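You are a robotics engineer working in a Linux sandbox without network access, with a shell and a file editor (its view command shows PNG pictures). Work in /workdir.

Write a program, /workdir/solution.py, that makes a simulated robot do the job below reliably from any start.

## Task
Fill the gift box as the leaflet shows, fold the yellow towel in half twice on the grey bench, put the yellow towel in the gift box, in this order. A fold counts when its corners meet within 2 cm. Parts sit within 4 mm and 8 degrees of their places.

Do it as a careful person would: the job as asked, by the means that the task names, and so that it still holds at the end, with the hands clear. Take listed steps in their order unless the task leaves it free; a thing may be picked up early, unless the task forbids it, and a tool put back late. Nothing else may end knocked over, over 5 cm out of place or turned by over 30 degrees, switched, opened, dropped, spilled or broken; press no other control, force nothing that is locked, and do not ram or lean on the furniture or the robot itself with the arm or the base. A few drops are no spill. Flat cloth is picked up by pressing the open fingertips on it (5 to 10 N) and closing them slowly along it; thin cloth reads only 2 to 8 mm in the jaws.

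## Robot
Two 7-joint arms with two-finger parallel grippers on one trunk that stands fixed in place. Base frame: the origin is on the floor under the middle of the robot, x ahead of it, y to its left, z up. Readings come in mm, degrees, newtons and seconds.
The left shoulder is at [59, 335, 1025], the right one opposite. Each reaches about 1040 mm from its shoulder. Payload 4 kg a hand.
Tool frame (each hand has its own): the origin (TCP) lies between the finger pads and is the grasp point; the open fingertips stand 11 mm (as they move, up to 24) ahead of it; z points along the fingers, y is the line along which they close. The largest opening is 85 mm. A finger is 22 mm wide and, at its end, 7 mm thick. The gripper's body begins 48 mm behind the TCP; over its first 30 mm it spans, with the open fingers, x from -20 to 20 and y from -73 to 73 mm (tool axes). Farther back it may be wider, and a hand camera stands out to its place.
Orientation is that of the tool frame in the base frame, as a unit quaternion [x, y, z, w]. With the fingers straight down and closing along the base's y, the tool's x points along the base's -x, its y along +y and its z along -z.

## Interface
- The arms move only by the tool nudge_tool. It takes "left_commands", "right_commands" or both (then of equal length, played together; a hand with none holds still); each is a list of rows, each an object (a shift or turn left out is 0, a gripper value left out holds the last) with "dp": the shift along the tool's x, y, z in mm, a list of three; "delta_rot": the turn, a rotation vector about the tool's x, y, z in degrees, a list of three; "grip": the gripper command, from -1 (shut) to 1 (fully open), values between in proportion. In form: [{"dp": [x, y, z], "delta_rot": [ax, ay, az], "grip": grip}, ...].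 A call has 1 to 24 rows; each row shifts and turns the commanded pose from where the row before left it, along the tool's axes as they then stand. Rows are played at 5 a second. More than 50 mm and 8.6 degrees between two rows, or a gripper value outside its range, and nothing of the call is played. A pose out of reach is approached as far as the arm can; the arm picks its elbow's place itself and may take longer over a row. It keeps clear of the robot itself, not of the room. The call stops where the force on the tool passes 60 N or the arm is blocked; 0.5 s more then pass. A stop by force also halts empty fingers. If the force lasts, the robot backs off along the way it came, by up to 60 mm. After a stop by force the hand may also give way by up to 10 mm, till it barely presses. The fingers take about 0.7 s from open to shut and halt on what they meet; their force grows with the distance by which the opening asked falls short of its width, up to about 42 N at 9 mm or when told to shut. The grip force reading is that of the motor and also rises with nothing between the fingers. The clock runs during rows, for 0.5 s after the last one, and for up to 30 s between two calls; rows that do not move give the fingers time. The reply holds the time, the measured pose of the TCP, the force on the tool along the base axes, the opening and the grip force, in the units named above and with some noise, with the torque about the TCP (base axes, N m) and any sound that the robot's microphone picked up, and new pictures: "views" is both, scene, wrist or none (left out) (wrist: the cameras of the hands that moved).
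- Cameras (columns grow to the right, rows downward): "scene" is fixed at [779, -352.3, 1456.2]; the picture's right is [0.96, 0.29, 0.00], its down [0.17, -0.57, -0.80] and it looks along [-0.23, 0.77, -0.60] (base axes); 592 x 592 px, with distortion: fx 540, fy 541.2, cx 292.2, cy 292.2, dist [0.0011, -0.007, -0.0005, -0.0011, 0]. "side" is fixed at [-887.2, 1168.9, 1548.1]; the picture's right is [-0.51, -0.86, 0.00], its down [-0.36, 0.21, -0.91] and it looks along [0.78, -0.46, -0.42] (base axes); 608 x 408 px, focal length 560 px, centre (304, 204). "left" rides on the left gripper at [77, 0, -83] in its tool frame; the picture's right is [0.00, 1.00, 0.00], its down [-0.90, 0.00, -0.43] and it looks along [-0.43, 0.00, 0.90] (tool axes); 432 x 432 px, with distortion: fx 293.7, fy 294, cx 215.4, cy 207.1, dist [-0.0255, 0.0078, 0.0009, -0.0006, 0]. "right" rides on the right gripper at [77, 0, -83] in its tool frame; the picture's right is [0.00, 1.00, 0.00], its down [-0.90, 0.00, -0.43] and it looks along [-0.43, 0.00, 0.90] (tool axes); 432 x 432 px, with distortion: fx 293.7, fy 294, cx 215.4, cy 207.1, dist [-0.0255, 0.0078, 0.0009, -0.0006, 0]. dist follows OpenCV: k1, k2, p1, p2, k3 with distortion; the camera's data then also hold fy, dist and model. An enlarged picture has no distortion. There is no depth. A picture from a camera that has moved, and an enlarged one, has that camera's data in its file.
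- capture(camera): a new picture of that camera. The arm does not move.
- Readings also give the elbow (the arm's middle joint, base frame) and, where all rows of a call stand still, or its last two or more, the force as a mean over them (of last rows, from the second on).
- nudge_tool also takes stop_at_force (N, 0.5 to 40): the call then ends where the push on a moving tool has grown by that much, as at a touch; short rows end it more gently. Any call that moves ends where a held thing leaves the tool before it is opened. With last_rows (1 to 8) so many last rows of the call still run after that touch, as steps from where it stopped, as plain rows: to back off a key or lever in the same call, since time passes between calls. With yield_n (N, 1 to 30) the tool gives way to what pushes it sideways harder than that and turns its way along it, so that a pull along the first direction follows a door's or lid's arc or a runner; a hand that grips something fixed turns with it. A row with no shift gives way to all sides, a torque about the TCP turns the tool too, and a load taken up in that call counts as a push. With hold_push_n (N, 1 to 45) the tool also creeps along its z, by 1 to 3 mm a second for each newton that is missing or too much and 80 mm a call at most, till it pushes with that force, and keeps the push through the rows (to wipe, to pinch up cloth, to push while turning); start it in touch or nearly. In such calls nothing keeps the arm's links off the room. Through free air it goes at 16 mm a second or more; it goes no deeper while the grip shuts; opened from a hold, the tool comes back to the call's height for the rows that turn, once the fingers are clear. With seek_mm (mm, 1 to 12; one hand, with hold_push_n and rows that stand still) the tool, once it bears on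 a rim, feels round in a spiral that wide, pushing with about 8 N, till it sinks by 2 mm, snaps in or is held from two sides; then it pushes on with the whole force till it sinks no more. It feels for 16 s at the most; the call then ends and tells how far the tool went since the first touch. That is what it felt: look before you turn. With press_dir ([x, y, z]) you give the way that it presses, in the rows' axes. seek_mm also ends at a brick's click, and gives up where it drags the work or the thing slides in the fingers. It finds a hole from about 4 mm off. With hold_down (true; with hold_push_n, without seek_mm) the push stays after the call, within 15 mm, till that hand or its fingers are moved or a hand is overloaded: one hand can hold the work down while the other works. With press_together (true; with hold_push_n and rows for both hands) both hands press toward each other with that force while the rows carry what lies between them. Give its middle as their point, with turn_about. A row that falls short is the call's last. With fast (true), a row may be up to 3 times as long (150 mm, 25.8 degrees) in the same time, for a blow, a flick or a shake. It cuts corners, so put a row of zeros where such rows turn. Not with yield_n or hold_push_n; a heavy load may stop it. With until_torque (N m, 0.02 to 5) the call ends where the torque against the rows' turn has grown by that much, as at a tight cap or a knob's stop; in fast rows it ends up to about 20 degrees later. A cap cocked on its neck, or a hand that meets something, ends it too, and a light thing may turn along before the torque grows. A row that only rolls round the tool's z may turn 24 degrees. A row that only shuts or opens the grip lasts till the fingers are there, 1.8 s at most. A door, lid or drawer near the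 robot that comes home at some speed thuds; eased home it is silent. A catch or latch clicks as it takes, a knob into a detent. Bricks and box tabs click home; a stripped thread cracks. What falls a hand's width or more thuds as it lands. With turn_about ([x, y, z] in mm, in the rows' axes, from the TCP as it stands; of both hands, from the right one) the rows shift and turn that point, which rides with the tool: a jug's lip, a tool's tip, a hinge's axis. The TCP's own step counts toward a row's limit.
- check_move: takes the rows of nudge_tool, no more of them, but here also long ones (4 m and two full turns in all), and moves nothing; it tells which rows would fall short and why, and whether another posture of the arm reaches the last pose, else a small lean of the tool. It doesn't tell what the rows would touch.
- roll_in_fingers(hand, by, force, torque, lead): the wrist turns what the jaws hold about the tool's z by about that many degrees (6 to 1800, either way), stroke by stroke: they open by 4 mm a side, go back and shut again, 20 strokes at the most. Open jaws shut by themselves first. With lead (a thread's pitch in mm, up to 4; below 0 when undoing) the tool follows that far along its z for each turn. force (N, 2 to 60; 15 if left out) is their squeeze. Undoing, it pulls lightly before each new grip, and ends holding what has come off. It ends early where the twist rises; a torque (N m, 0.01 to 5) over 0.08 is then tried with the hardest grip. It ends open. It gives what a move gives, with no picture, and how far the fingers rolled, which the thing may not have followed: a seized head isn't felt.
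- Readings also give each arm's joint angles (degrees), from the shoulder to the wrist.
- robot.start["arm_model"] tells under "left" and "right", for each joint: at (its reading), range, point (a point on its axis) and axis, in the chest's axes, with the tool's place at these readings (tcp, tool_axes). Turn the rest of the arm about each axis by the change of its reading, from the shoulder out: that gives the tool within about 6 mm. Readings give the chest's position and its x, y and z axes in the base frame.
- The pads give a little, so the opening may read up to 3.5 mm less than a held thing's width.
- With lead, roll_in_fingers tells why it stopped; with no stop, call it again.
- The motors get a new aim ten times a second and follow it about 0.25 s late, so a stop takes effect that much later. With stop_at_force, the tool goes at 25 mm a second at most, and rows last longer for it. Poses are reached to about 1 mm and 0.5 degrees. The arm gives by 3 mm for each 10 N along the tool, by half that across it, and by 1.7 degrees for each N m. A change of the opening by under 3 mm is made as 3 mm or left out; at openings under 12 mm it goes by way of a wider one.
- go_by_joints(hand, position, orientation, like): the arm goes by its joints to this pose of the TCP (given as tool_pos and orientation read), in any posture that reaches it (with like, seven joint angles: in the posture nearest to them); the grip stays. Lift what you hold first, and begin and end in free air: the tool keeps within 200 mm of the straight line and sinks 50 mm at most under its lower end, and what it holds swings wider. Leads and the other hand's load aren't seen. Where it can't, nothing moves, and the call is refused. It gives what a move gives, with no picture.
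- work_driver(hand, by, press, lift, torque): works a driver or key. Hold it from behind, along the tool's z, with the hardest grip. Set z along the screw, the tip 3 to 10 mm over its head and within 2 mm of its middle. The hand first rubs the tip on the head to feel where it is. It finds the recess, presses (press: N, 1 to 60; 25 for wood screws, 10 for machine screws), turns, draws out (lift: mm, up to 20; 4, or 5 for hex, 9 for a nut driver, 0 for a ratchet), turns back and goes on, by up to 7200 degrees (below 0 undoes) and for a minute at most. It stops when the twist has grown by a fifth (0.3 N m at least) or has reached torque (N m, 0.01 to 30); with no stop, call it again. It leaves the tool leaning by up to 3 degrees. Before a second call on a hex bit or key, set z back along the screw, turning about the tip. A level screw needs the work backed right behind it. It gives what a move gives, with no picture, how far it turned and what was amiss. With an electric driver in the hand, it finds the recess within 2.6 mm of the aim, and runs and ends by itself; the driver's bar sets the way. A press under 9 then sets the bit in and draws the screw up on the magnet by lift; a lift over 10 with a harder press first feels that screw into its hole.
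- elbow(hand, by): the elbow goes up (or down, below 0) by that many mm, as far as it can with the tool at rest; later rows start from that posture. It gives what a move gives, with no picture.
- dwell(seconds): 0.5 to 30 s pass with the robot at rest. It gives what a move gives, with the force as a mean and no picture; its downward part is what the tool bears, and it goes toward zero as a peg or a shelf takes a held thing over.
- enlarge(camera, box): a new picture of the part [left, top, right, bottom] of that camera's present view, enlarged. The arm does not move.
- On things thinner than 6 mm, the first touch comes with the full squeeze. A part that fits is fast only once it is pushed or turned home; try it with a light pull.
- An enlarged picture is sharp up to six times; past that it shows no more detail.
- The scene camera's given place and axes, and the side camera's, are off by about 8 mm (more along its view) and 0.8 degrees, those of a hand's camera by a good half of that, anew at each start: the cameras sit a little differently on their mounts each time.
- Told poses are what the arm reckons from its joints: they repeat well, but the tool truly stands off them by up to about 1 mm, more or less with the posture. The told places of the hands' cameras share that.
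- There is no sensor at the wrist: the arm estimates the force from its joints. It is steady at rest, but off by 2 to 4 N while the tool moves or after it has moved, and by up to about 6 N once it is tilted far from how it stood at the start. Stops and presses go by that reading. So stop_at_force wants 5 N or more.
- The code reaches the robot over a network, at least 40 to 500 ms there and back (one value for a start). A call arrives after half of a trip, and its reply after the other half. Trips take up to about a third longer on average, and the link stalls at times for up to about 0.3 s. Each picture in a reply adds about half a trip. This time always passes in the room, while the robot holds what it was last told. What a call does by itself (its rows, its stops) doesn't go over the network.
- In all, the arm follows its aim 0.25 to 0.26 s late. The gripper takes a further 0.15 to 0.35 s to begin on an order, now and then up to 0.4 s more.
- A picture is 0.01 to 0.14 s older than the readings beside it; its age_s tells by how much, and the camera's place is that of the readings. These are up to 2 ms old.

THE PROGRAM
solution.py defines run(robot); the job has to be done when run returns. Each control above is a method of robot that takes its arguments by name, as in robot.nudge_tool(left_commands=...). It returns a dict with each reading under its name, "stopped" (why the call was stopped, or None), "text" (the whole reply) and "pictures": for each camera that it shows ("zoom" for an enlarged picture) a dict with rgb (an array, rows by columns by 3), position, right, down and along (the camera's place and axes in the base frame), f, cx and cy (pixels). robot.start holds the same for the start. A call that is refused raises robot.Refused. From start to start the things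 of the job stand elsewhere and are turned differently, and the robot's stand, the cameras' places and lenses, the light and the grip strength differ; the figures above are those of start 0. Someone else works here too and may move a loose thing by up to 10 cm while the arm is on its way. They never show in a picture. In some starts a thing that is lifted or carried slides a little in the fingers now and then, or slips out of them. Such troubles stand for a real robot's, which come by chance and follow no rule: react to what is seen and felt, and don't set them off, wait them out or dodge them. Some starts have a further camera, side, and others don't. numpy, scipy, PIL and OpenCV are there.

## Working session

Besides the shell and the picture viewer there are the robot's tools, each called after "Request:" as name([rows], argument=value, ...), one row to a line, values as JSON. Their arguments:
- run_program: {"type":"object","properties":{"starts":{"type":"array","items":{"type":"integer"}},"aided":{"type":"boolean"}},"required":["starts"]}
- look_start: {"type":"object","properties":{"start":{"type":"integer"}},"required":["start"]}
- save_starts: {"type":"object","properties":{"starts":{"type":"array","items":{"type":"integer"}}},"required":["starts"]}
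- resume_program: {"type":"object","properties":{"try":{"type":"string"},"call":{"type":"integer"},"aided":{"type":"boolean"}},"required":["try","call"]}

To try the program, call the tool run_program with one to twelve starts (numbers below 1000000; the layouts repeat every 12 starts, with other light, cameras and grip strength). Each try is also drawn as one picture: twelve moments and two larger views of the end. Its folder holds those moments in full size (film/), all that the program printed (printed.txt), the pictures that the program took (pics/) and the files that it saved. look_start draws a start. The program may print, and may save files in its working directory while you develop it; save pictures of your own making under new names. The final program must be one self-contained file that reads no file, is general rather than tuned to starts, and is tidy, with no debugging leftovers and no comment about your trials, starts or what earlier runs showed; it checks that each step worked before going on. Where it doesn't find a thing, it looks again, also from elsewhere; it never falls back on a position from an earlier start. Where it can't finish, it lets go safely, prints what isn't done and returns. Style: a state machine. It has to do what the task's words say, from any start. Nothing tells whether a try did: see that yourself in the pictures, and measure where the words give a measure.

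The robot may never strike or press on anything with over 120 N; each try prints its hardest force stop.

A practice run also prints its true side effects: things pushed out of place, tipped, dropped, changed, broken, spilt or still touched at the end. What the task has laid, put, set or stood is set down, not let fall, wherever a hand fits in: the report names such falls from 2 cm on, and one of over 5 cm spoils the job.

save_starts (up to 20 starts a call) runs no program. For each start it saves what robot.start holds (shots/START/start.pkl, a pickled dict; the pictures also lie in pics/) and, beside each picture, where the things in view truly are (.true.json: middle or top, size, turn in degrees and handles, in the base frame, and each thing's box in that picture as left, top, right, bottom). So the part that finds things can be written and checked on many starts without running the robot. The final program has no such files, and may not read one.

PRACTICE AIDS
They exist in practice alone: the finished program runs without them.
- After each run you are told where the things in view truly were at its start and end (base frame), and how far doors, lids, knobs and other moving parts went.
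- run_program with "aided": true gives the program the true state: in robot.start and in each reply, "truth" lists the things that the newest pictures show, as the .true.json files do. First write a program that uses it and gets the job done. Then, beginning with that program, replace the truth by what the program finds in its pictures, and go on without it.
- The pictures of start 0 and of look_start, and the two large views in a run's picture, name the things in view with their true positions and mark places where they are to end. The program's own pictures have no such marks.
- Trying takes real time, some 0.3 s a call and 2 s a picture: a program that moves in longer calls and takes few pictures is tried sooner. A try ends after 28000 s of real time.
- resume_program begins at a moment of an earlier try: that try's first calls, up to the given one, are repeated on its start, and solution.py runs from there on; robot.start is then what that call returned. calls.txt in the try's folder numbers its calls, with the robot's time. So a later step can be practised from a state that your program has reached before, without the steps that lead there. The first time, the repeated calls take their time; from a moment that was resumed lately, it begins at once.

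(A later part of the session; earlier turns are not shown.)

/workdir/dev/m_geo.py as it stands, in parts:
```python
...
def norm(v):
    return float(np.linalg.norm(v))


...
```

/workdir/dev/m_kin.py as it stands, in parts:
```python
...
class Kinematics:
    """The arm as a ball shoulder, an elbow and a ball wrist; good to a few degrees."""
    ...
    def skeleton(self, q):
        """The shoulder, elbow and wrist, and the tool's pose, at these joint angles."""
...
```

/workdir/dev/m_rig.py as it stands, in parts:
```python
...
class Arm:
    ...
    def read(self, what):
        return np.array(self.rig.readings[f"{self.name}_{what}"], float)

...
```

```bash
cd /workdir; cat dev/m_geo.py dev/m_kin.py dev/m_rig.py
```

```text
import math

import cv2
import numpy as np
from scipy import ndimage, optimize
from scipy.spatial.transform import Rotation

UP = np.array([0.0, 0.0, 1.0])


# ---------------------------------------------------------------- geometry

def norm(v):
    return float(np.linalg.norm(v))


def unit(v):
    v = np.asarray(v, float)
    return v / (np.linalg.norm(v, axis=-1, keepdims=True) + 1e-12)


def level(v):
    """The horizontal part of a vector."""
    return np.array([v[0], v[1], 0.0])


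def at_height(p, z):
    return np.array([p[0], p[1], z], float)


def heading(deg):
    return np.array([math.cos(math.radians(deg)), math.sin(math.radians(deg)), 0.0])


def azimuth(v):
    return math.degrees(math.atan2(v[1], v[0]))


def wrap(deg):
    return (deg + 180.0) % 360.0 - 180.0


def from_rotvec(rad):
    return cv2.Rodrigues(np.asarray(rad, float))[0]


def to_rotvec(R):
    return Rotation.from_matrix(R).as_rotvec()


def turn(axis, deg):
    return from_rotvec(unit(axis) * math.radians(deg))


def angle_between(a, b):
    return math.degrees(math.acos(np.clip(unit(a) @ unit(b), -1, 1)))


def turn_between(Ra, Rb):
    return math.degrees(math.acos(np.clip((np.trace(Ra.T @ Rb) - 1) / 2, -1, 1)))


def frame(z, x):
    """The axes (as columns) with this z and with x as near as can be to the given one."""
    z = unit(z)
    x = unit(np.asarray(x, float) - z * (z @ x))
    return np.column_stack([x, np.cross(z, x), z])


def tool_down(camera_side, lean=0.0, towards=None):
    """Fingers down, the camera on the side with this azimuth; the fingers then lean by `lean` degrees."""
    R = frame(-UP, heading(camera_side))
    return turn(np.cross(heading(camera_side if towards is None else towards), UP), lean) @ R


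class Pose:
    """A rigid placement: a position in mm and axes as columns."""

    def __init__(self, p, R=None):
        self.p = np.array(p, float)
        self.R = np.eye(3) if R is None else np.array(R, float)

    def __mul__(self, other):
        return Pose(self.p + self.R @ other.p, self.R @ other.R)

    def inverse(self):
        return Pose(-self.R.T @ self.p, self.R.T)

    def apply(self, points):
        return np.asarray(points, float) @ self.R.T + self.p

    def local(self, points):
        return (np.asarray(points, float) - self.p) @ self.R

    def shifted(self, d):
        return Pose(self.p + d, self.R)

    def backed(self, mm):
        return Pose(self.p - mm * self.R[:, 2], self.R)

    def nudged(self, x):
        """Shifted by x[:3] (mm) and turned about its own origin by x[3:] (rad), in the outer axes."""
        return Pose(self.p + x[:3], from_rotvec(x[3:6]) @ self.R)

    def towards(self, other, t):
        return Pose(self.p + t * (other.p - self.p), self.R @ from_rotvec(t * to_rotvec(self.R.T @ other.R)))


# ---------------------------------------------------------------- arm kinematics

def turns_about(axis, rad):
    """A stack of rotation matrices about the y (1) or z (2) axis."""
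    c, s = np.cos(rad), np.sin(rad)
    i, j = (0, 1) if axis == 2 else (2, 0)
    R = np.zeros(np.shape(rad) + (3, 3))
    R[..., axis, axis] = 1
    R[..., i, i], R[..., i, j], R[..., j, i], R[..., j, j] = c, -s, s, c
    return R


class Kinematics:
    """The arm as a ball shoulder, an elbow and a ball wrist; good to a few degrees."""

    SWIVELS = np.radians(np.arange(-80, 81, 10))

    def __init__(self, model, chest):
        point, axis = np.array(model["point"]) + chest, np.array(model["axis"])
        tcp = np.array(model["tcp"]) + chest
        self.shoulder = at_height(point[0], point[1][2])
        self.upper, self.fore = norm(point[3] - self.shoulder), norm(point[5] - point[3])
        self.hand = norm(tcp - point[5])
        self.sign = np.ones(7)
        self.sign[0::2] = np.sign([axis[0][2], axis[2] @ (point[3] - point[1]),
                                   axis[4] @ (point[5] - point[3]), axis[6] @ (tcp - point[5])])
        self.low, self.high = np.array(model["range"], float).T

    def postures(self, pose):
        """Joint angles, elbow places and swivel angles of the postures that reach the pose."""
        wrist = pose.p - self.hand * pose.R[:, 2]
        span = norm(wrist - self.shoulder)
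        if not 230 < span < self.upper + self.fore - 8:
            return np.zeros((0, 7)), np.zeros((0, 3)), np.zeros(0)
        line = (wrist - self.shoulder) / span
        above = unit(UP - line * line[2])
        along = (span ** 2 + self.upper ** 2 - self.fore ** 2) / (2 * span)
        out = np.outer(np.cos(self.SWIVELS), above) + np.outer(np.sin(self.SWIVELS), np.cross(line, above))
        elbow = self.shoulder + along * line + math.sqrt(self.upper ** 2 - along ** 2) * out
        a, b = unit(elbow - self.shoulder), unit(wrist - elbow)
        found = []
        for back in (1, -1):
            q1, q2 = np.arctan2(back * a[:, 1], back * a[:, 0]), back * np.arccos(a[:, 2])
            R = turns_about(2, q1) @ turns_about(1, q2)
            f = np.einsum("nji,nj->ni", R, b)
            q3, q4 = np.arctan2(f[:, 1], f[:, 0]), np.arccos(f[:, 2])
            R = R @ turns_about(2, q3) @ turns_about(1, q4)
            W = R.transpose(0, 2, 1) @ (pose.R * [-1, -1, 1])
            for flip in (1, -1):
                q5 = np.arctan2(flip * W[:, 1, 2], flip * W[:, 0, 2])
                q6 = flip * np.arccos(np.clip(W[:, 2, 2], -1, 1))
                q7 = np.arctan2(flip * W[:, 2, 1], -flip * W[:, 2, 0])
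                found.append(np.degrees(np.column_stack([q1, q2, q3, q4, q5, q6, q7])) * self.sign)
        return np.vstack(found), np.tile(elbow, (4, 1)), np.tile(np.degrees(self.SWIVELS), 4)

    def slack(self, q):
        return np.minimum(q - self.low, self.high - q).min(axis=-1)

    def strain(self, q, swivel):
        """Low for postures with the elbow up and the joints far from their ends."""
        return (np.abs(swivel) * 0.5 + 0.15 * np.abs(q[:, 2]) + 0.1 * np.abs(q[:, 4]) + 0.05 * np.abs(q[:, 6])
                + 3 * np.maximum(0, 18 - self.slack(q)))

    def follow(self, poses, near=None):
        """The best unbroken run of postures through the poses, as (strain, joint angles); None if there is none."""
        cost = runs = None
        for pose in poses:
            q, elbow, swivel = self.postures(pose)
            ok = (self.slack(q) > 5) & (elbow[:, 2] > self.shoulder[2] - 60)
            if not ok.any():
                return None
            q, own = q[ok], self.strain(q[ok], swivel[ok]) / len(poses)
            if runs is None:
                cost = own + (0 if near is None else 0.3 * np.abs(q - near).max(axis=1))
                runs = q[:, None]
                continue
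            jump = np.abs(q[:, None] - runs[None, :, -1]).max(axis=2)
            total = cost[None] + np.where(jump < 50, 0.1 * jump, np.inf)
            best = total.argmin(axis=1)
            cost = total.min(axis=1) + own
            runs = np.concatenate([runs[best], q[:, None]], axis=1)
        return (float(cost.min()), runs[cost.argmin()]) if np.isfinite(cost.min()) else None

    def skeleton(self, q):
        """The shoulder, elbow and wrist, and the tool's pose, at these joint angles."""
        R, points = np.eye(3), [self.shoulder]
        for i, a in enumerate(np.radians(np.asarray(q) * self.sign)):
            R = R @ turns_about(1 if i % 2 else 2, a)
            if i % 2:
                points.append(points[-1] + R[:, 2] * (self.upper, self.fore, self.hand)[i // 2])
        return np.array(points[:3]), Pose(points[3], R * [-1, -1, 1])


# ---------------------------------------------------------------- cameras

class View:
    """One picture with its camera."""

    def __init__(self, picture, camera, mount=None, tool=None):
        self.camera, self.rgb, self.tool = camera, np.ascontiguousarray(picture["rgb"]), tool
        axes = np.column_stack([picture["right"], picture["down"], picture["along"]])
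        self.told = Pose(picture["position"], Rotation.from_matrix(axes).as_matrix())
        self.mount = np.zeros(6) if mount is None else mount
        self.f = np.array([picture["f"], picture.get("fy", picture["f"])], float)
        self.c = np.array([picture["cx"], picture["cy"]], float)
        self.dist = np.array(picture.get("dist", np.zeros(5)), float)
        self.size = np.array(self.rgb.shape[1::-1])
        self.cache = {}

    @property
    def pose(self):
        return self.told * Pose(self.mount[:3], from_rotvec(self.mount[3:]))

    def bend(self, n):
        k1, k2, p1, p2, k3 = self.dist
        x, y = n[..., 0], n[..., 1]
        r2 = np.minimum(x * x + y * y, 2.0)
        k = 1 + r2 * (k1 + r2 * (k2 + r2 * k3))
        return np.stack([x * k + 2 * p1 * x * y + p2 * (r2 + 2 * x * x),
                         y * k + p1 * (r2 + 2 * y * y) + 2 * p2 * x * y], axis=-1)

    def project(self, points, pose=None):
        q = (pose or self.pose).local(points)
        n = q[..., :2] / np.maximum(q[..., 2:], 1.0)
        return (self.bend(n) if self.dist.any() else n) * self.f + self.c

    def rays(self, pixels):
        seen = (np.asarray(pixels, float) - self.c) / self.f
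        n = seen.copy()
        for _ in range(3):
            n += seen - self.bend(n)
        return unit(np.concatenate([n, np.ones(n.shape[:-1] + (1,))], axis=-1) @ self.pose.R.T)

    def on_level(self, pixels, z):
        rays, eye = self.rays(pixels), self.pose.p
        return eye + rays * ((z - eye[2]) / np.minimum(rays[..., 2], -1e-3))[..., None]

    def inside(self, pixels, margin=0.0):
        return ((pixels >= margin) & (pixels <= self.size - 1 - margin)).all(axis=-1)

    def pixels_per_mm(self, point):
        return self.f[0] / max(self.pose.local(point)[2], 1.0)


# ---------------------------------------------------------------- the robot

class Trouble(Exception):
    """A step did not work; the message says what was seen or felt."""


class Arm:
    def __init__(self, rig, name):
        self.rig, self.name = rig, name
        self.kin = Kinematics(rig.robot.start["arm_model"][name], np.array(rig.readings["chest position"]))
        self.aim = self.pose
        self.opening = 85.0

    def read(self, what):
        return np.array(self.rig.readings[f"{self.name}_{what}"], float)

    @property
    def pose(self):
        return Pose(self.read("tool_pos"), Rotation.from_quat(self.read("orientation")).as_matrix())

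    @property
    def joints(self):
        return self.read("joint angles")

    @property
    def width(self):
        return float(self.read("width"))

    @property
    def force(self):
        return self.read("force")


class Rig:
    """The robot's controls, in base-frame poses."""

    def __init__(self, robot):
        self.robot, self.readings = robot, dict(robot.start)
        self.left, self.right = Arm(self, "left"), Arm(self, "right")
        self.mounts = {name: np.zeros(6) for name in ("left", "right", "scene", "side")}
        self.lenses = {name: View(p, name, self.mounts[name]) for name, p in robot.start["pictures"].items()}

    def call(self, control, **arguments):
        reply = getattr(self.robot, control)(**arguments)
        self.readings.update(reply)
        return reply

    def rows(self, paths, speed, spin):
        """Rows that take each arm through its poses, all arms in step; also the pose after each row."""
        rows, poses = {arm: [] for arm in paths}, {arm: [arm.aim] for arm in paths}
        for goals in zip(*paths.values()):
            legs = {arm: (poses[arm][-1], goal) for arm, goal in zip(paths, goals)}
            count = max(max(norm(b.p - a.p) * 5 / speed, turn_between(a.R, b.R) * 5 / spin) for a, b in legs.values())
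            count = max(1, math.ceil(count - 1e-6))
            for arm, (a, b) in legs.items():
                for i in range(count):
                    poses[arm].append(a.towards(b, (i + 1) / count) if i + 1 < count else b)
                    step = poses[arm][-2].inverse() * poses[arm][-1]
                    rows[arm].append({"dp": step.p.tolist(), "delta_rot": np.degrees(to_rotvec(step.R)).tolist()})
        return rows, poses

    def move(self, paths, speed=240.0, spin=41.0, opening=None, **options):
        """Moves the arms along straight legs ({arm: [poses]}, mm/s, deg/s); returns why it stopped, or None."""
        rows, poses = self.rows(paths, speed, spin)
        if opening is not None:
            for arm in paths:
                rows[arm][0]["grip"], arm.opening = grip_command(opening), opening
        total = len(next(iter(rows.values())))
        size = math.ceil(total / math.ceil(total / 24))
        for i in range(0, total, size):
            reply = self.call("nudge_tool", **{f"{a.name}_commands": rows[a][i:i + size] for a in paths}, **options)
            astray = False
            for arm in paths:
                arm.aim = poses[arm][min(i + size, total)]
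                if norm(arm.pose.p - arm.aim.p) > 12 or turn_between(arm.pose.R, arm.aim.R) > 5:
                    astray = True
            if reply["stopped"] or astray:
                for arm in paths:
                    arm.aim = arm.pose
                return reply["stopped"] or "fell short"
        return None

    def swing(self, arm, pose, like):
        """Goes to a pose in free air by the joints."""
        reply = self.call("go_by_joints", hand=arm.name, position=pose.p.tolist(),
                          orientation=Rotation.from_matrix(pose.R).as_quat().tolist(), like=[float(a) for a in like])
        arm.aim = arm.pose if reply["stopped"] else pose
        return reply["stopped"]

    def grip(self, arms, *openings, **options):
        """Sets the fingers to each of the openings in turn."""
        rows = [{"grip": grip_command(mm)} for mm in openings]
        for arm in arms:
            arm.opening = openings[-1]
        return self.call("nudge_tool", **{f"{arm.name}_commands": rows for arm in arms}, **options)["stopped"]

    def tool_of(self, camera):
        return getattr(self, camera).pose if camera in ("left", "right") else None

    def look(self, camera):
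        picture = self.call("capture", camera=camera)["pictures"][camera]
        self.lenses[camera] = View(picture, camera, self.mounts[camera], self.tool_of(camera))
        return self.lenses[camera]

    def look_at(self, camera, point, radius):
        """An enlarged picture of the ball with this centre and radius."""
        lens = self.lenses[camera]
        pose = lens.pose if self.tool_of(camera) is None else self.tool_of(camera) * HAND_CAMERA
        middle, side = lens.project(point, pose), 2 * radius * lens.f[0] / max(pose.local(point)[2], 30.0)
        side = float(np.clip(side, lens.size.min() / 6, lens.size.min()))
        corner = np.clip(middle - side / 2, 0, lens.size - side)
        box = [int(v) for v in (*corner, *(corner + side))]
        picture = self.call("enlarge", camera=camera, box=box)["pictures"]["zoom"]
        return View(picture, camera, self.mounts[camera], self.tool_of(camera))


HAND_CAMERA = Pose([77.0, 0.0, -83.0], frame([-0.431, 0.0, 0.902], [0.0, 1.0, 0.0]))


def grip_command(mm):
    return float(np.clip(mm / 42.5 - 1, -1, 1))
```

```bash
cd /workdir; cat dev/d_exp.py dev/d_rec.py dev/m_out.py dev/e5.py; cat dev/mk dev/lg
```

```text
def B(u, v, z=0.): return np.array([(u + v) / 2 ** .5, (v - u) / 2 ** .5, z])
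def UV(p): p = np.asarray(p); return np.stack([(p[..., 0] - p[..., 1]) / 2 ** .5, (p[..., 0] + p[..., 1]) / 2 ** .5, p[..., 2]], -1)
def truth(rig, name):
    for t in rig.readings.get('truth', []):
        if t['name'] == name: return t
def corners(rig):
    t = truth(rig, 'yellow towel')
    if t is None: return None
    note('corners', UV(np.array(t['own_corners'])).round(), t['lies_open'], t['top_z'])
    return np.array(t['own_corners'])
def goto(rig, arm, poses, **kw):
    r = arm.kin.follow(poses, arm.joints)
    if r is None: raise Trouble(f'no ik {[p.p for p in poses]}')
    return rig.swing(arm, poses[0], r[1][0])
def leaned(arm, p, side, least=0, toward=None):
    az = azimuth(p - arm.kin.shoulder) if toward is None else toward
    for lean in range(least, 91, 5):
        P = Pose(p, tool_down(side, lean, az))
        if norm(P.p - arm.kin.hand * P.R[:, 2] - arm.kin.shoulder) < 700 and arm.kin.follow([P]): return P
    raise Trouble(f'no lean {p}')
def pinch(rig, arm, P, opening=40, push=7, steps=3):
    if abs(arm.opening - opening) > 1: rig.move({arm: [P.shifted(UP * 60)]}, opening=opening)
    rig.move({arm: [P.shifted(UP * 32)]})
    rig.grip([arm], opening, opening, hold_push_n=push, press_dir=(P.R.T @ -UP).tolist())
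    rig.grip([arm], *np.linspace(opening, 0, steps + 1)[1:], hold_push_n=push, press_dir=(P.R.T @ -UP).tolist())
    arm.aim = arm.pose
    note('pinched', arm.width, arm.pose.p - P.p)
def aimed(az, pitch, roll=0.):
    """tool pointing along bench azimuth az, pitched down by pitch, camera on top"""
    return tool_down(az - 45, 90 - pitch) @ turn(UP, roll)
def tip_z(P):
    return 740 + 24 * -P.R[2, 2] + 11 * abs(P.R[2, 0]) + 4
def triangulate(eyes, rays):
    A = sum(np.eye(3) - np.outer(r, r) for r in rays); b = sum((np.eye(3) - np.outer(r, r)) @ e for e, r in zip(eyes, rays))
    return np.linalg.solve(A, b)
def smooth(paths, starts, n):
    """resample waypoints with an eased time law"""
    out = {}
    for arm, way in paths.items():
        way = [starts[arm]] + way; t = np.arange(1, n + 1) / n; s = (t - np.sin(2 * np.pi * t) / (2 * np.pi)) * (len(way) - 1)
        out[arm] = [way[min(int(x), len(way) - 2)].towards(way[min(int(x), len(way) - 2) + 1], x - min(int(x), len(way) - 2)) for x in s]
    return out
def glide(rig, paths, n, **kw):
    return rig.move(smooth(paths, {a: a.aim for a in paths}, n), **kw)


import pickle, time as _time, traceback
class Recorder:
    def __init__(s, robot):
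        s._r, s.start, s.Refused, s.log, s.n = robot, robot.start, robot.Refused, [], 0
        s.log.append(('start', {}, s.strip(robot.start))); s.t0 = _time.time()
        s.f = open('log.txt', 'w'); s.clock = 0
    def strip(s, r):
        r = dict(r); r['pictures'] = {k: {a: b for a, b in p.items() if a != 'rgb'} for k, p in r.get('pictures', {}).items()}
        return r
    def note(s, *a):
        s.f.write(f'[{s.n} {s.clock:.1f}] ' + ' '.join(str(np.round(x, 1).tolist()) if isinstance(x, (np.ndarray, float)) else str(x) for x in a) + '\n'); s.f.flush()
    def __getattr__(s, name):
        def f(**kw):
            t = _time.time()
            try: r = getattr(s._r, name)(**kw)
            except s.Refused as e:
                s.note('REFUSED', name, str(e)[:300]); raise
            s.n += 1; s.clock = r.get('clock', s.clock)
            s.log.append((name, kw, s.strip(r)))
            hands = [h for h in ('left', 'right') if h + '_commands' in kw or kw.get('hand') == h]
            msg = ' '.join(f"{h[0]}{r[h+'_tool_pos']} w{r[h+'_width']} F{r[h+'_force']} J{[round(a) for a in r[h+'_joint angles']]}" for h in hands if h + '_tool_pos' in r)
            opt = {k: v for k, v in kw.items() if not k.endswith('commands') and k not in ('position', 'orientation', 'like', 'hand')}
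            s.note('  .', name[:5], opt or '', msg, r['stopped'] or '', r.get('sound', '') or '', f'({_time.time()-t:.0f}s)')
            odd = [l for l in r['text'].split('\n') if not l.startswith(('clock', 'left_', 'right_', 'chest', 'taken')) and 'joints allow' not in l and 'times; it' not in l and l != r['stopped']]
            if odd: s.note('  !', odd)
            return r
        return f
    def save(s):
        s.note('real', _time.time() - s.t0)
        pickle.dump(s.log, open('log.pkl', 'wb'))
note = None
def run(robot, _run=run):
    global note
    rec = Recorder(robot); note = rec.note
    try: _run(rec)
    except Exception:
        rec.note(traceback.format_exc()); print(traceback.format_exc()[-80:])
    finally: rec.save()


def towel_mask(view):
    rgb = cv2.GaussianBlur(view.rgb, (0, 0), 0.8).astype(np.float32)
    total = rgb.sum(axis=2) + 20
    spread = (rgb.max(axis=2) - rgb.min(axis=2)) / total
    grey = rgb[(spread < 0.07) & (total > 200)]
    if len(grey) > 500:
        rgb *= np.median(grey, axis=0).mean() / np.median(grey, axis=0)
    r, g, b = np.moveaxis(rgb, 2, 0)
    yellow = (g - b) / total * (g > 0.62 * r) * (r > 0.95 * g)
    labels, n = ndimage.label(cv2.morphologyEx((yellow > 0.17).astype(np.uint8), cv2.MORPH_OPEN, np.ones((3, 3))))
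    if n == 0:
        return None
    best = 1 + np.argmax(ndimage.sum(yellow > 0.24, labels, np.arange(1, n + 1)))
    return ndimage.binary_fill_holes(labels == best)


def resample(points, step):
    closed = np.vstack([points, points[:1]])
    s = np.concatenate([[0], np.cumsum(np.linalg.norm(np.diff(closed, axis=0), axis=1))])
    t = np.arange(0, s[-1], step)
    return np.column_stack([np.interp(t, s, closed[:, i]) for i in range(points.shape[1])])


def outline(view, z):
    mask = towel_mask(view)
    contour = max(cv2.findContours(mask.astype(np.uint8), cv2.RETR_EXTERNAL, cv2.CHAIN_APPROX_NONE)[0], key=len)[:, 0]
    points = view.on_level(ndimage.gaussian_filter1d(contour.astype(float), 1.2, axis=0, mode="wrap"), z)
    if cv2.contourArea(points[:, :2].astype(np.float32), oriented=True) < 0:
        points = points[::-1]
    return resample(points, 2.0)


class Tip:
    """A convex corner of an outline, with the two edges that leave it."""

    def __init__(self, ring, i):
        self.edges, self.runs, self.paths, middles, self.bend = [], [], [], [], 0.0
        for way in (1, -1):
            path = ring[(i + way * np.arange(min(170, len(ring) // 2))) % len(ring)]
            near = path[3:17]
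            d = np.linalg.svd(near - near.mean(axis=0))[2][0]
            d = d * np.sign(d @ (near[-1] - near[0]))
            self.bend = max(self.bend, np.abs((near - near.mean(axis=0)) @ np.cross(UP, d)).max())
            n = 17
            while n < len(path):
                chord = unit(path[n] - path[3])
                if np.abs((path[3:n] - path[3]) @ np.cross(UP, chord)).max() > 2.0 + 0.05 * n:
                    break
                n += 1
            self.edges.append(d), self.runs.append(2.0 * max(n - 3, 10)), self.paths.append(path), middles.append(near.mean(axis=0))
        self.angle = angle_between(*self.edges)
        t = np.linalg.lstsq(np.column_stack([self.edges[0], -self.edges[1]]), middles[1] - middles[0], rcond=None)[0]
        self.p = middles[0] + t[0] * self.edges[0]
        self.blunt = norm(self.p - ring[i])
        self.inward = unit(self.edges[0] + self.edges[1])
        self.flaw = abs(self.angle - 90) / 12 + max(0, self.blunt - 2.5) / 2 + max(0, self.bend - 0.8) / 1.0


def tips(ring):
    ahead, behind = unit(np.roll(ring, -8, axis=0) - ring), unit(ring - np.roll(ring, 8, axis=0))
    bend = np.degrees(np.arctan2(np.cross(behind, ahead)[:, 2], (behind * ahead).sum(axis=1)))
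    peaks = np.flatnonzero((bend == ndimage.maximum_filter1d(bend, 13, mode="wrap")) & (bend > 45))
    return [Tip(ring, i) for i in peaks]

def contour(view):
    m = towel_mask(view)
    return max(cv2.findContours(m.astype(np.uint8), cv2.RETR_EXTERNAL, cv2.CHAIN_APPROX_NONE)[0], key=len)[:, 0].astype(float)
def lowest(views):
    base = unit(views[1].pose.p - views[0].pose.p); fwd = unit(np.cross(UP, base)); eyes, rays = [], []
    for v in views:
        r = v.rays(contour(v)); e = r[:, 2] / np.abs(r @ fwd)
        k = e < e.min() + 0.006
        eyes.append(v.pose.p); rays.append(unit(r[k].mean(0)))
    return triangulate(eyes, rays)
def run(robot):
    rig = Rig(robot); L, R = rig.left, rig.right
    b = UV(np.array(truth(rig, 'gift box')['centre'])); u0 = b[0] - 345
    W = lambda u, v, z: B(u0 + u, v, z)
    C = corners(rig); mid = np.array(truth(rig, 'yellow towel')['centre'])
    g = at_height(C[0] + unit(level(mid - C[0])) * 25, 850)
    az = azimuth(g - R.kin.shoulder)
    P = leaned(R, g, az, 20)
    P = Pose(at_height(P.p, tip_z(P)) - level(P.R[:, 2]) * 18, P.R)
    goto(rig, R, [P.shifted(UP * 130), P])
    rig.move({R: [P.shifted(UP * 30)]}, opening=36)
    rig.call('nudge_tool', right_commands=[{}] * 3, hold_push_n=5, press_dir=(P.R.T @ -UP).tolist())
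    rig.grip([R], 0, hold_push_n=5, press_dir=(P.R.T @ -UP).tolist()); R.aim = R.pose
    note('w', R.width)
    hold = Pose(W(50, 640, 1260), aimed(105, 25))
    glide(rig, {R: [R.aim.shifted(UP * 100).towards(hold, .3), hold]}, 22)
    corners(rig)
    look = Pose(W(-170, 680, 930), aimed(0, 5))
    goto(rig, L, [look]); corners(rig)
    v0 = rig.look('left')
    rig.move({L: [look.shifted(B(0, -90))]}); corners(rig)
    v1 = rig.look('left')
    tip = lowest([v0, v1]); note('tip', UV(tip)); length = norm(tip - hold.p); note('length', length)
    G = Pose(tip + UP * 26 + B(4, 0), aimed(0, 0))
    rig.move({L: [G.backed(90)]}, opening=70); rig.look('left')
    rig.move({L: [G]}); rig.look('left'); corners(rig)
    rig.grip([L], 0); rig.look('left'); note('w', L.width)
    S = min(length - 50, 300)
    c = W(30, 640, 1090); d = unit(B(-1, 0.55))
    top = Pose(W(30, 680, 1240), aimed(50, 90))
    glide(rig, {L: [Pose(c + d * S * .4 - UP * S * .3, aimed(15, 30)), Pose(c + d * S * .45 + UP * S * .2, aimed(35, 65)), top],
                R: [Pose(c - d * S * .4 + UP * S * .3, aimed(105, 25)), Pose(c - d * S * .45 - UP * S * .2, aimed(105, 20)), Pose(top.p + B(25, -100, -S * .8), aimed(105, 15))]}, 24)
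    rig.look_at('scene', top.p - UP * 200, 260); corners(rig)
    rig.grip([R], 85)
    eye = Pose(top.p + B(85, -300, -180), aimed(105, 0))
    rig.move({R: [R.aim.backed(80), eye]})
    for i in range(4):
        rig.call('dwell', seconds=0.5); corners(rig)
    for k in range(7):
        if k: glide(rig, {L: [Pose(top.p, aimed(50 + 30 * k, 90))]}, 7)
        rig.look('right'); C = corners(rig)
    k = int(np.argmax(C[:, 2])); sides = [(k + 1) % 4, (k + 3) % 4]
    j = max(sides, key=lambda j: norm(level(C[j] - C.mean(0))))
    a = wrap(azimuth(eye.p - top.p) - azimuth(C[j] - C.mean(0)))
    now = 230
    if now + a > 220: a -= 360
    if now + a < -120: a = -120 - now
    n = int(abs(a) / 60) + 1
    glide(rig, {L: [Pose(top.p, aimed(now + a * (i + 1) / n, 90)) for i in range(n)]}, max(8, int(abs(a) / 4)))
    rig.call('dwell', seconds=1); rig.look('right'); C = corners(rig)
    G = Pose(C[j] + UP * 14, aimed(105, 0)); G = G.backed(-4)
    rig.move({R: [G.backed(90)]}, opening=45); rig.look('right')
    rig.move({R: [G]}); rig.look('right'); corners(rig)
    rig.grip([R], 0); rig.look('right'); note('w', R.width)
    S = norm(R.pose.p - L.pose.p); note('S', S)
    C = corners(rig)
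    now += a
    lz = min((now + 180 * i for i in range(-2, 3)), key=lambda x: abs(x - 90))
    note('left az', now)
    def pair(u, z): return Pose(W(u, 555 + S, z), aimed(90, 75 if z > 900 else 85)), Pose(W(u, 555, z), aimed(100, 50 if z > 900 else 58))
    a1, b1 = pair(-60, 1110)
    half = Pose((top.p + a1.p) / 2, aimed((now + 90) / 2, 85))
    glide(rig, {L: [half, a1], R: [R.aim.towards(b1, .5).shifted(UP*10), b1]}, max(20, int(abs(now - 90) / 3.5)))
    rig.look_at('scene', W(-60, 700, 960), 280); corners(rig); note('F', L.force, R.force)
    way = [pair(-150, 1090), pair(-150, 1060), pair(-130, 1020), pair(120, 785), pair(135, 775)]
    rig.move({L: [w[0] for w in way], R: [w[1] for w in way]}, speed=150)
    rig.look_at('scene', W(0, 700, 750), 280); corners(rig)
#!/bin/sh
cd /workdir/dev; cat m_geo.py m_kin.py m_rig.py d_exp.py "$@" d_rec.py > ../solution.py; python3 -m py_compile ../solution.py; date
#!/bin/bash
r=$1; shift; cd /workdir
for d in $(ls -d runs/${r}_*); do echo == $d; grep -v '  \. \|^ \|^$' $d/log.txt | grep -v "${1:-zzzz}" | sed 's/\.0\b//g; s/, /,/g' | cut -c1-${2:-200}; done
```

```bash
cd /workdir; ls shots/0 shots/0/pics; cat shots/0/pics/*scene.true.json | python3 -c "
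import json,sys
d=json.load(sys.stdin)
for t in (d if isinstance(d,list) else d.get('things',d)): print(json.dumps(t)[:900])
"; ls pics | head -30; cat dev/mont.py
```

```text
shots/0:
pics
start.pkl

shots/0/pics:
000_left.json
000_left.png
000_left.true.json
000_right.json
000_right.png
000_right.true.json
000_scene.json
000_scene.png
000_scene.true.json
000_side.json
000_side.png
000_side.true.json
{"name": "gift box", "centre": [738.0, 257.0, 758.0], "size": [290.0, 270.0, 36.0], "yaw": 33.0, "tilt": 0, "foot_top_z": [740.0, 776.0], "box": [268, 342, 497, 519]}
{"name": "orange souvenir cup", "centre": [350.0, 728.0, 780.0], "size": [42.0, 41.0, 62.0], "yaw": -128.0, "tilt": 0, "foot_top_z": [749.0, 811.0], "box": [244, 217, 261, 247]}
{"name": "green sticker roll", "centre": [271.0, 662.0, 772.0], "size": [43.0, 43.0, 46.0], "yaw": -164.0, "tilt": 0, "foot_top_z": [749.0, 795.0], "box": [203, 231, 222, 257]}
{"name": "purple pin box", "centre": [140.0, 599.0, 755.0], "size": [40.0, 30.0, 50.0], "yaw": -57.0, "tilt": 90, "foot_top_z": [740.0, 770.0], "box": [141, 244, 165, 265]}
{"name": "pink bead box", "centre": [412.0, 661.0, 770.0], "size": [44.0, 20.0, 60.0], "yaw": -128.0, "tilt": 0, "foot_top_z": [740.0, 800.0], "box": [258, 239, 277, 269]}
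{"name": "red face paint stick", "centre": [474.0, 711.0, 749.0], "size": [19.0, 19.0, 70.0], "yaw": 45.0, "tilt": 90, "foot_top_z": [736.0, 762.0], "box": [289, 245, 309, 266]}
{"name": "blue face paint stick", "centre": [225.0, 592.0, 784.0], "size": [19.0, 19.0, 70.0], "yaw": 169.0, "tilt": 0, "foot_top_z": [749.0, 819.0], "box": [176, 237, 188, 266]}
{"name": "black face paint stick", "centre": [307.0, 552.0, 775.0], "size": [19.0, 19.0, 70.0], "yaw": -155.0, "tilt": 0, "foot_top_z": [740.0, 810.0], "box": [202, 255, 213, 285]}
{"name": "teal face paint stick", "centre": [289.0, 747.0, 784.0], "size": [19.0, 19.0, 70.0], "yaw": -62.0, "tilt": 0, "foot_top_z": [749.0, 819.0], "box": [228, 210, 237, 238]}
{"name": "yellow towel", "centre": [533.0, 498.0, 769.0], "corners": [[490.0, 398.0, 751.0], [619.0, 561.0, 750.0], [575.0, 604.0, 756.0], [445.0, 489.0, 768.0]], "top_z": 819.0, "own_corners": [[469.0, 410.0, 744.0], [542.0, 488.0, 742.0], [575.0, 604.0, 756.0], [504.0, 439.0, 800.0]], "lies_open": 0.16, "box": [253, 276, 344, 342]}
{"name": "grey bench", "top": [912.0, 361.0, 740.0], "size": [1800.0, 780.0], "yaw": -45.0}
{"name": "gift box", "top": [779.0, 284.0, 744.0], "size": [182.0, 260.0], "yaw": 33.0}
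{"name": "keepsake board", "centre": [308.0, 689.0, 751.0], "size": [130.0, 270.0, 23.0], "yaw": -45.0, "tilt": 0, "foot_top_z": [740.0, 763.0], "box": [171, 225, 291, 278]}
import sys, cv2, numpy as np, glob, os
def mont(files, out, cols=3, size=430, label=True):
    ims=[]
    for f in files:
        im=cv2.imread(f) if isinstance(f,str) else f
        k=size/max(im.shape[:2]); im=cv2.resize(im,None,fx=k,fy=k,interpolation=cv2.INTER_AREA if k<1 else cv2.INTER_CUBIC)
        c=np.zeros((size,size,3),np.uint8); c[:im.shape[0],:im.shape[1]]=im[:size,:size]
        if label and isinstance(f,str):
            p=f.split('/'); t=(p[1] if len(p)>2 else '')+' '+os.path.basename(f)[:-4]
            cv2.putText(c,t,(3,14),0,0.45,(0,0,0),3); cv2.putText(c,t,(3,14),0,0.45,(255,255,255),1)
        ims.append(c)
    while len(ims)%cols: ims.append(np.zeros_like(ims[0]))
    cv2.imwrite(out,np.vstack([np.hstack(ims[i:i+cols]) for i in range(0,len(ims),cols)]))
if __name__=='__main__':
    mont(sys.argv[3:],'/workdir/v/a.png',int(sys.argv[1]),int(sys.argv[2]))
```

View /workdir/start0/pics/000_scene.png

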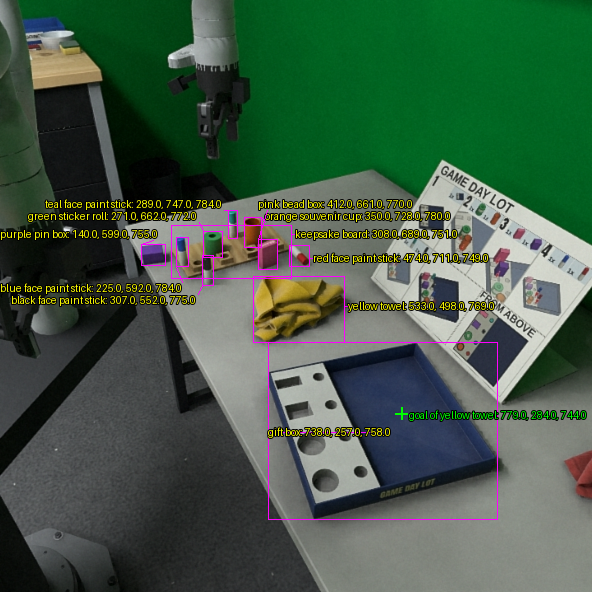

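```bash
cd /workdir; ls runs; for d in runs/00[3-7]_*; do echo $d $(grep corners $d/log.txt | awk '{print $1, $(NF-1)}' | sort -k2 -n | tail -1); done; head -5 runs/007_start3/calls.txt; ls runs/007_start3 runs/007_start3/pics | head -60
```

```text
002_start0
003_start0
004_start0
004_start1
004_start10
004_start2
004_start3
004_start4
004_start5
004_start9
005_start0
005_start1
005_start10
005_start11
005_start3
005_start9
006_start0
006_start1
006_start10
006_start11
006_start3
006_start7
007_start0
007_start1
007_start10
007_start11
007_start3
007_start7
runs/003_start0
runs/004_start0
runs/004_start1
runs/004_start10
runs/004_start2
runs/004_start3
runs/004_start4
runs/004_start5
runs/004_start9
runs/005_start0 [11 0.4
runs/005_start1 [28 0.7
runs/005_start10 [26 0.5
runs/005_start11 [28 0.3
runs/005_start3 [26 0.4
runs/005_start9 [28 0.7
runs/006_start0 [27 0.4
runs/006_start1 [27 0.5
runs/006_start10 [27 0.5
runs/006_start11 [3 0.3
runs/006_start3 [22 0.4
runs/006_start7 [13 0.4
runs/007_start0 [5 0.2
runs/007_start1 [50 0.2
runs/007_start10 [0 0.2
runs/007_start11 [8 0.3
runs/007_start3 [0 0.3
runs/007_start7 [50 0.2
1 7.6 s go_by_joints
2 9.3 s nudge_tool
3 10.6 s nudge_tool
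4 15.1 s nudge_tool
5 20.4 s nudge_tool
runs/007_start3:
calls.txt
film
film.png
log.pkl
log.txt
pics
printed.txt
solution.py

runs/007_start3/pics:
000_left.json
000_left.png
000_right.json
000_right.png
000_scene.json
000_scene.png
000_side.json
000_side.png
011_left.json
011_left.png
013_left.json
013_left.png
015_left.json
015_left.png
018_left.json
018_left.png
020_left.json
020_left.png
024_zoom.json
024_zoom.png
033_right.json
033_right.png
035_right.json
035_right.png
037_right.json
037_right.png
040_right.json
040_right.png
042_right.json
042_right.png
044_right.json
044_right.png
047_right.json
047_right.png
050_right.json
050_right.png
053_right.json
053_right.png
055_right.json
055_right.png
057_right.json
057_right.png
060_zoom.json
060_zoom.png
062_zoom.json
062_zoom.pnggrep: runs/003_start0/log.txt: No such file or directory
grep: runs/004_start0/log.txt: No such file or directory
grep: runs/004_start1/log.txt: No such file or directory
grep: runs/004_start10/log.txt: No such file or directory
grep: runs/004_start2/log.txt: No such file or directory
grep: runs/004_start3/log.txt: No such file or directory
grep: runs/004_start4/log.txt: No such file or directory
grep: runs/004_start5/log.txt: No such file or directory
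grep: runs/004_start9/log.txt: No such file or directory
```

```bash
cd /workdir; python3 dev/mont.py 4 380 runs/007_start3/pics/0{33,42,53,57}_right.png runs/007_start3/pics/0{24,60,62}_zoom.png runs/007_start3/pics/015_left.png; tail -12 runs/007_start3/log.txt | cut -c1-330; ls runs/003_start0 runs/003_start0/pics; cat runs/003_start0/calls.txt | tail -3
```

```text
[46 75.7] corners [[43.0, 725.0, 790.0], [29.0, 684.0, 957.0], [43.0, 616.0, 1208.0], [18.0, 741.0, 923.0]] 0.1 1241.0
[46 75.7] left az 54.1
[47 79.7]   . nudge  l[545.4, 542.0, 1151.6] w2.3 F[-0.5, 1.9, -0.8] J[12, 38, 83, 58, 136, -102, -162] r[416.2, 433.8, 1072.8] w2.9 F[-1.4, 0.5, 0.8] J[86, 46, 39, 65, -44, 22, 19] stopped in row 14 (left hand): the arm was blocked (arm near the other arm); the commanded pose is now the measured one  (19s)
[47 79.7]   ! ['stops so far: 1']
[48 79.7]   . enlar {'camera': 'scene', 'box': [148, 62, 418, 332]}    (3s)
[48 79.7] corners [[4.0, 734.0, 743.0], [-8.0, 582.0, 1067.0], [-4.0, 711.0, 1132.0], [20.0, 728.0, 843.0]] 0.1 1170.0
[48 79.7] F [-0.5, 1.9, -0.8] [-1.4, 0.5, 0.8]
[49 82.7]   . nudge  l[501.6, 631.9, 1101.3] w2.3 F[-3.6, -2.4, -0.2] J[-1, 26, 53, 73, 157, -77, -171] r[351.9, 459.5, 1078.9] w2.9 F[2.8, 4.5, 0.5] J[91, 53, 51, 44, -37, 49, -3]   (16s)
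[49 82.7]   ! ['right hand out of reach, approached as far as the arm can: row 4 (row 4: the arm would meet the other arm; short by 20.0 mm and 3.0 degrees)', 'stops so far: 1']
[50 82.7]   . enlar {'camera': 'scene', 'box': [167, 169, 419, 420]}    (3s)
[50 82.7] corners [[-47.0, 672.0, 743.0], [-73.0, 556.0, 1084.0], [-88.0, 746.0, 1091.0], [4.0, 776.0, 801.0]] 0.1 1121.0
[50 82.7] real 295.3
runs/003_start0:
calls.txt
film
film.png
pics
printed.txt
solution.py

runs/003_start0/pics:
000_left.json
000_left.png
000_right.json
000_right.png
000_scene.json
000_scene.png
000_side.json
000_side.png
002_left.json
002_left.png
009_scene.json
009_scene.png
010_side.json
010_side.png
012_scene.json
012_scene.png
014_scene.json
014_scene.png
015_side.json
015_side.png
016_left.json
016_left.png
12 17.0 s capture
13 17.1 s capture
14 17.1 s capture
```

View /workdir/v/a.png

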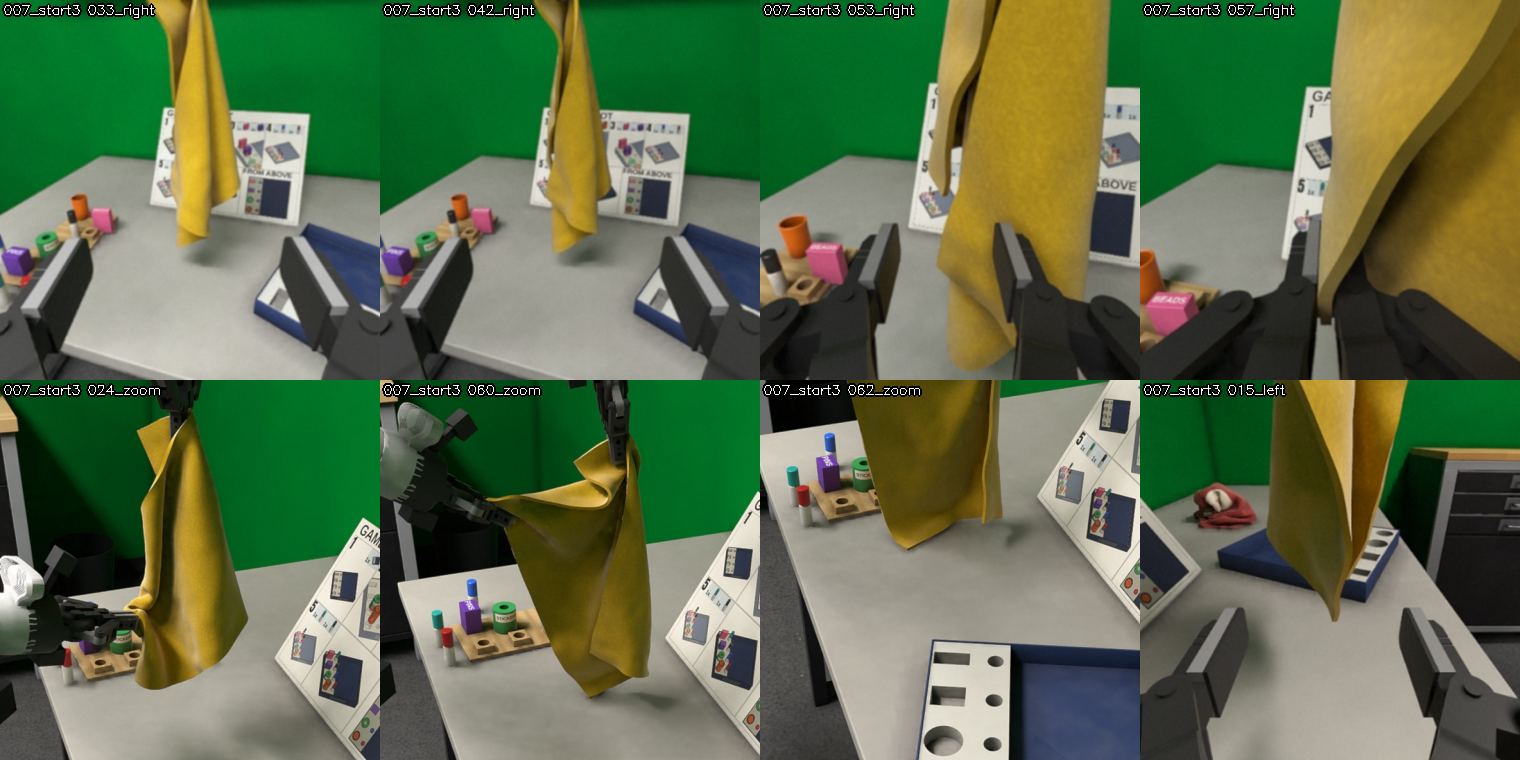

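```bash
cd /workdir; cat > dev/lib.py <<'E'
import pickle, glob, json, sys, os
def load(*mods):
    g = sys._getframe(1).f_globals
    for m in mods: exec(compile(open(f'/workdir/dev/{m}.py').read(), m, 'exec'), g)
E
cat > dev/t_cl.py <<'E'
from lib import *
load('m_geo','m_kin','m_rig','d_exp')
def segd(a,b,c,d):
    t=np.linspace(0,1,30)[:,None]; P=a+t*(b-a); Q=c+t*(d-c); return np.linalg.norm(P[:,None]-Q[None],axis=2).min()
for f in sorted(glob.glob('/workdir/runs/00[5-7]_*/log.pkl')):
    log=pickle.load(open(f,'rb')); st=log[0][2]
    K={h:Kinematics(st['arm_model'][h],np.array(st['chest position'])) for h in('left','right')}
    for i,(n,kw,r) in enumerate(log):
        if 'left_tool_pos' not in r: continue
        S={}
        for h in K:
            pts,T=K[h].skeleton(r[h+'_joint angles']); S[h]=np.vstack([pts,T.p-T.R[:,2]*110,T.p])
        D=np.array([[segd(S['left'][a],S['left'][a+1],S['right'][b],S['right'][b+1]) for b in range(4)] for a in range(4)])
        flag='other arm' in r['text']
        if flag or D.min()<170: print(f[14:26],i,flag,D.min().round(),np.unravel_index(D.argmin(),D.shape), D[:3,:3].min().round(), D[:,2].round())
E
cd dev; python3 t_cl.py | sed 's/np.int64//g' | head -40; python3 -c "
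import pickle
for s in range(12):
    st=pickle.load(open(f'/workdir/shots/{s}/start.pkl','rb')); print(s, st['chest position'], [round(x) for x in st['arm_model']['left']['point'][0]], list(st['pictures']), [round(x) for x in st['pictures']['scene']['position']])
"
```

```text
005_start0/l 18 False 162.0 ((0), (2)) 162.0 [162. 222. 319. 317.]
005_start0/l 20 False 163.0 ((0), (2)) 163.0 [163. 221. 328. 327.]
005_start0/l 21 False 160.0 ((0), (2)) 160.0 [160. 220. 337. 336.]
005_start0/l 22 False 157.0 ((0), (2)) 157.0 [157. 218. 348. 347.]
005_start1/l 18 False 164.0 ((0), (2)) 164.0 [164. 217. 311. 311.]
005_start1/l 20 False 157.0 ((0), (2)) 157.0 [157. 216. 333. 332.]
005_start1/l 21 False 154.0 ((0), (2)) 154.0 [154. 215. 342. 341.]
005_start1/l 22 False 151.0 ((0), (2)) 151.0 [151. 213. 352. 351.]
005_start10/ 18 False 168.0 ((0), (2)) 168.0 [168. 222. 310. 309.]
005_start10/ 20 False 166.0 ((0), (2)) 166.0 [166. 221. 322. 321.]
005_start11/ 20 False 164.0 ((0), (2)) 164.0 [164. 225. 335. 335.]
005_start11/ 21 False 163.0 ((0), (2)) 163.0 [163. 223. 337. 337.]
005_start11/ 22 False 159.0 ((0), (2)) 159.0 [159. 221. 348. 347.]
005_start3/l 20 False 163.0 ((0), (2)) 163.0 [163. 218. 299. 295.]
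005_start9/l 18 False 161.0 ((0), (2)) 161.0 [161. 216. 314. 312.]
005_start9/l 20 False 159.0 ((0), (2)) 159.0 [159. 216. 324. 322.]
005_start9/l 21 False 156.0 ((0), (2)) 156.0 [156. 215. 333. 331.]
005_start9/l 22 False 152.0 ((0), (2)) 152.0 [152. 213. 342. 341.]
006_start0/l 28 True 96.0 ((0), (1)) 96.0 [102. 348. 341. 342.]
006_start1/l 28 False 124.0 ((0), (1)) 124.0 [149. 378. 304. 301.]
006_start10/ 28 False 99.0 ((0), (1)) 99.0 [117. 384. 340. 338.]
006_start10/ 29 False 99.0 ((0), (1)) 99.0 [117. 383. 340. 337.]
006_start10/ 30 False 100.0 ((0), (1)) 100.0 [117. 383. 339. 337.]
006_start11/ 24 False 147.0 ((3), (2)) 220.0 [421. 362. 220. 147.]
006_start3/l 28 True 77.0 ((0), (1)) 77.0 [ 77. 337. 316. 317.]
006_start7/l 14 False 150.0 ((3), (2)) 218.0 [455. 353. 218. 150.]
007_start0/l 41 False 161.0 ((3), (3)) 183.0 [183. 295. 297. 212.]
007_start0/l 43 False 157.0 ((3), (3)) 177.0 [190. 297. 268. 166.]
007_start0/l 45 False 158.0 ((3), (3)) 176.0 [190. 297. 269. 167.]
007_start0/l 47 False 81.0 ((0), (1)) 81.0 [ 81. 145. 202. 162.]
007_start0/l 48 True 79.0 ((0), (1)) 79.0 [ 84.  98. 192. 192.]
007_start0/l 50 True 70.0 ((0), (1)) 70.0 [ 73. 102. 194. 196.]
007_start1/l 49 True 67.0 ((0), (2)) 67.0 [ 67. 151. 398. 399.]
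007_start10/ 47 True 87.0 ((0), (2)) 87.0 [ 87. 136. 368. 367.]
007_start10/ 49 True 57.0 ((0), (2)) 57.0 [ 57. 132. 389. 392.]
007_start11/ 50 False 154.0 ((0), (2)) 154.0 [154. 252. 460. 451.]
007_start3/l 47 True 82.0 ((0), (2)) 82.0 [ 82. 131. 267. 249.]
007_start3/l 49 True 65.0 ((0), (2)) 65.0 [ 65. 120. 283. 284.]
007_start7/l 49 True 68.0 ((0), (2)) 68.0 [ 68. 147. 402. 402.]
0 [-0.0, -0.1, 1024.8] [60, 330, -128] ['scene', 'right', 'left', 'side'] [779, -352, 1456]
1 [-0.1, -0.0, 1024.8] [60, 330, -128] ['scene', 'right', 'left', 'side'] [754, -328, 1548]
2 [-0.1, -0.1, 1024.8] [60, 330, -128] ['scene', 'right', 'left', 'side'] [744, -214, 1608]
3 [-0.1, -0.0, 1024.9] [60, 330, -128] ['scene', 'right', 'left', 'side'] [922, -374, 1450]
4 [0.0, -0.0, 1024.7] [60, 330, -128] ['scene', 'right', 'left', 'side'] [826, -206, 1548]
5 [0.1, -0.1, 1024.9] [60, 330, -128] ['scene', 'right', 'left', 'side'] [755, -368, 1481]
6 [0.1, 0.1, 1024.9] [60, 330, -128] ['scene', 'right', 'left', 'side'] [787, -258, 1653]
7 [-0.2, -0.1, 1024.7] [60, 330, -128] ['scene', 'right', 'left', 'side'] [786, -795, 1610]
8 [-0.1, -0.2, 1024.8] [60, 330, -128] ['scene', 'right', 'left', 'side'] [760, -461, 1893]
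9 [0.0, -0.0, 1024.8] [60, 330, -128] ['scene', 'right', 'left', 'side'] [887, -378, 1488]
10 [-0.1, -0.0, 1024.7] [60, 330, -128] ['scene', 'right', 'left', 'side'] [-263, 789, 1538]
11 [0.0, 0.0, 1024.7] [60, 330, -128] ['scene', 'right', 'left', 'side'] [738, -707, 1724]
```

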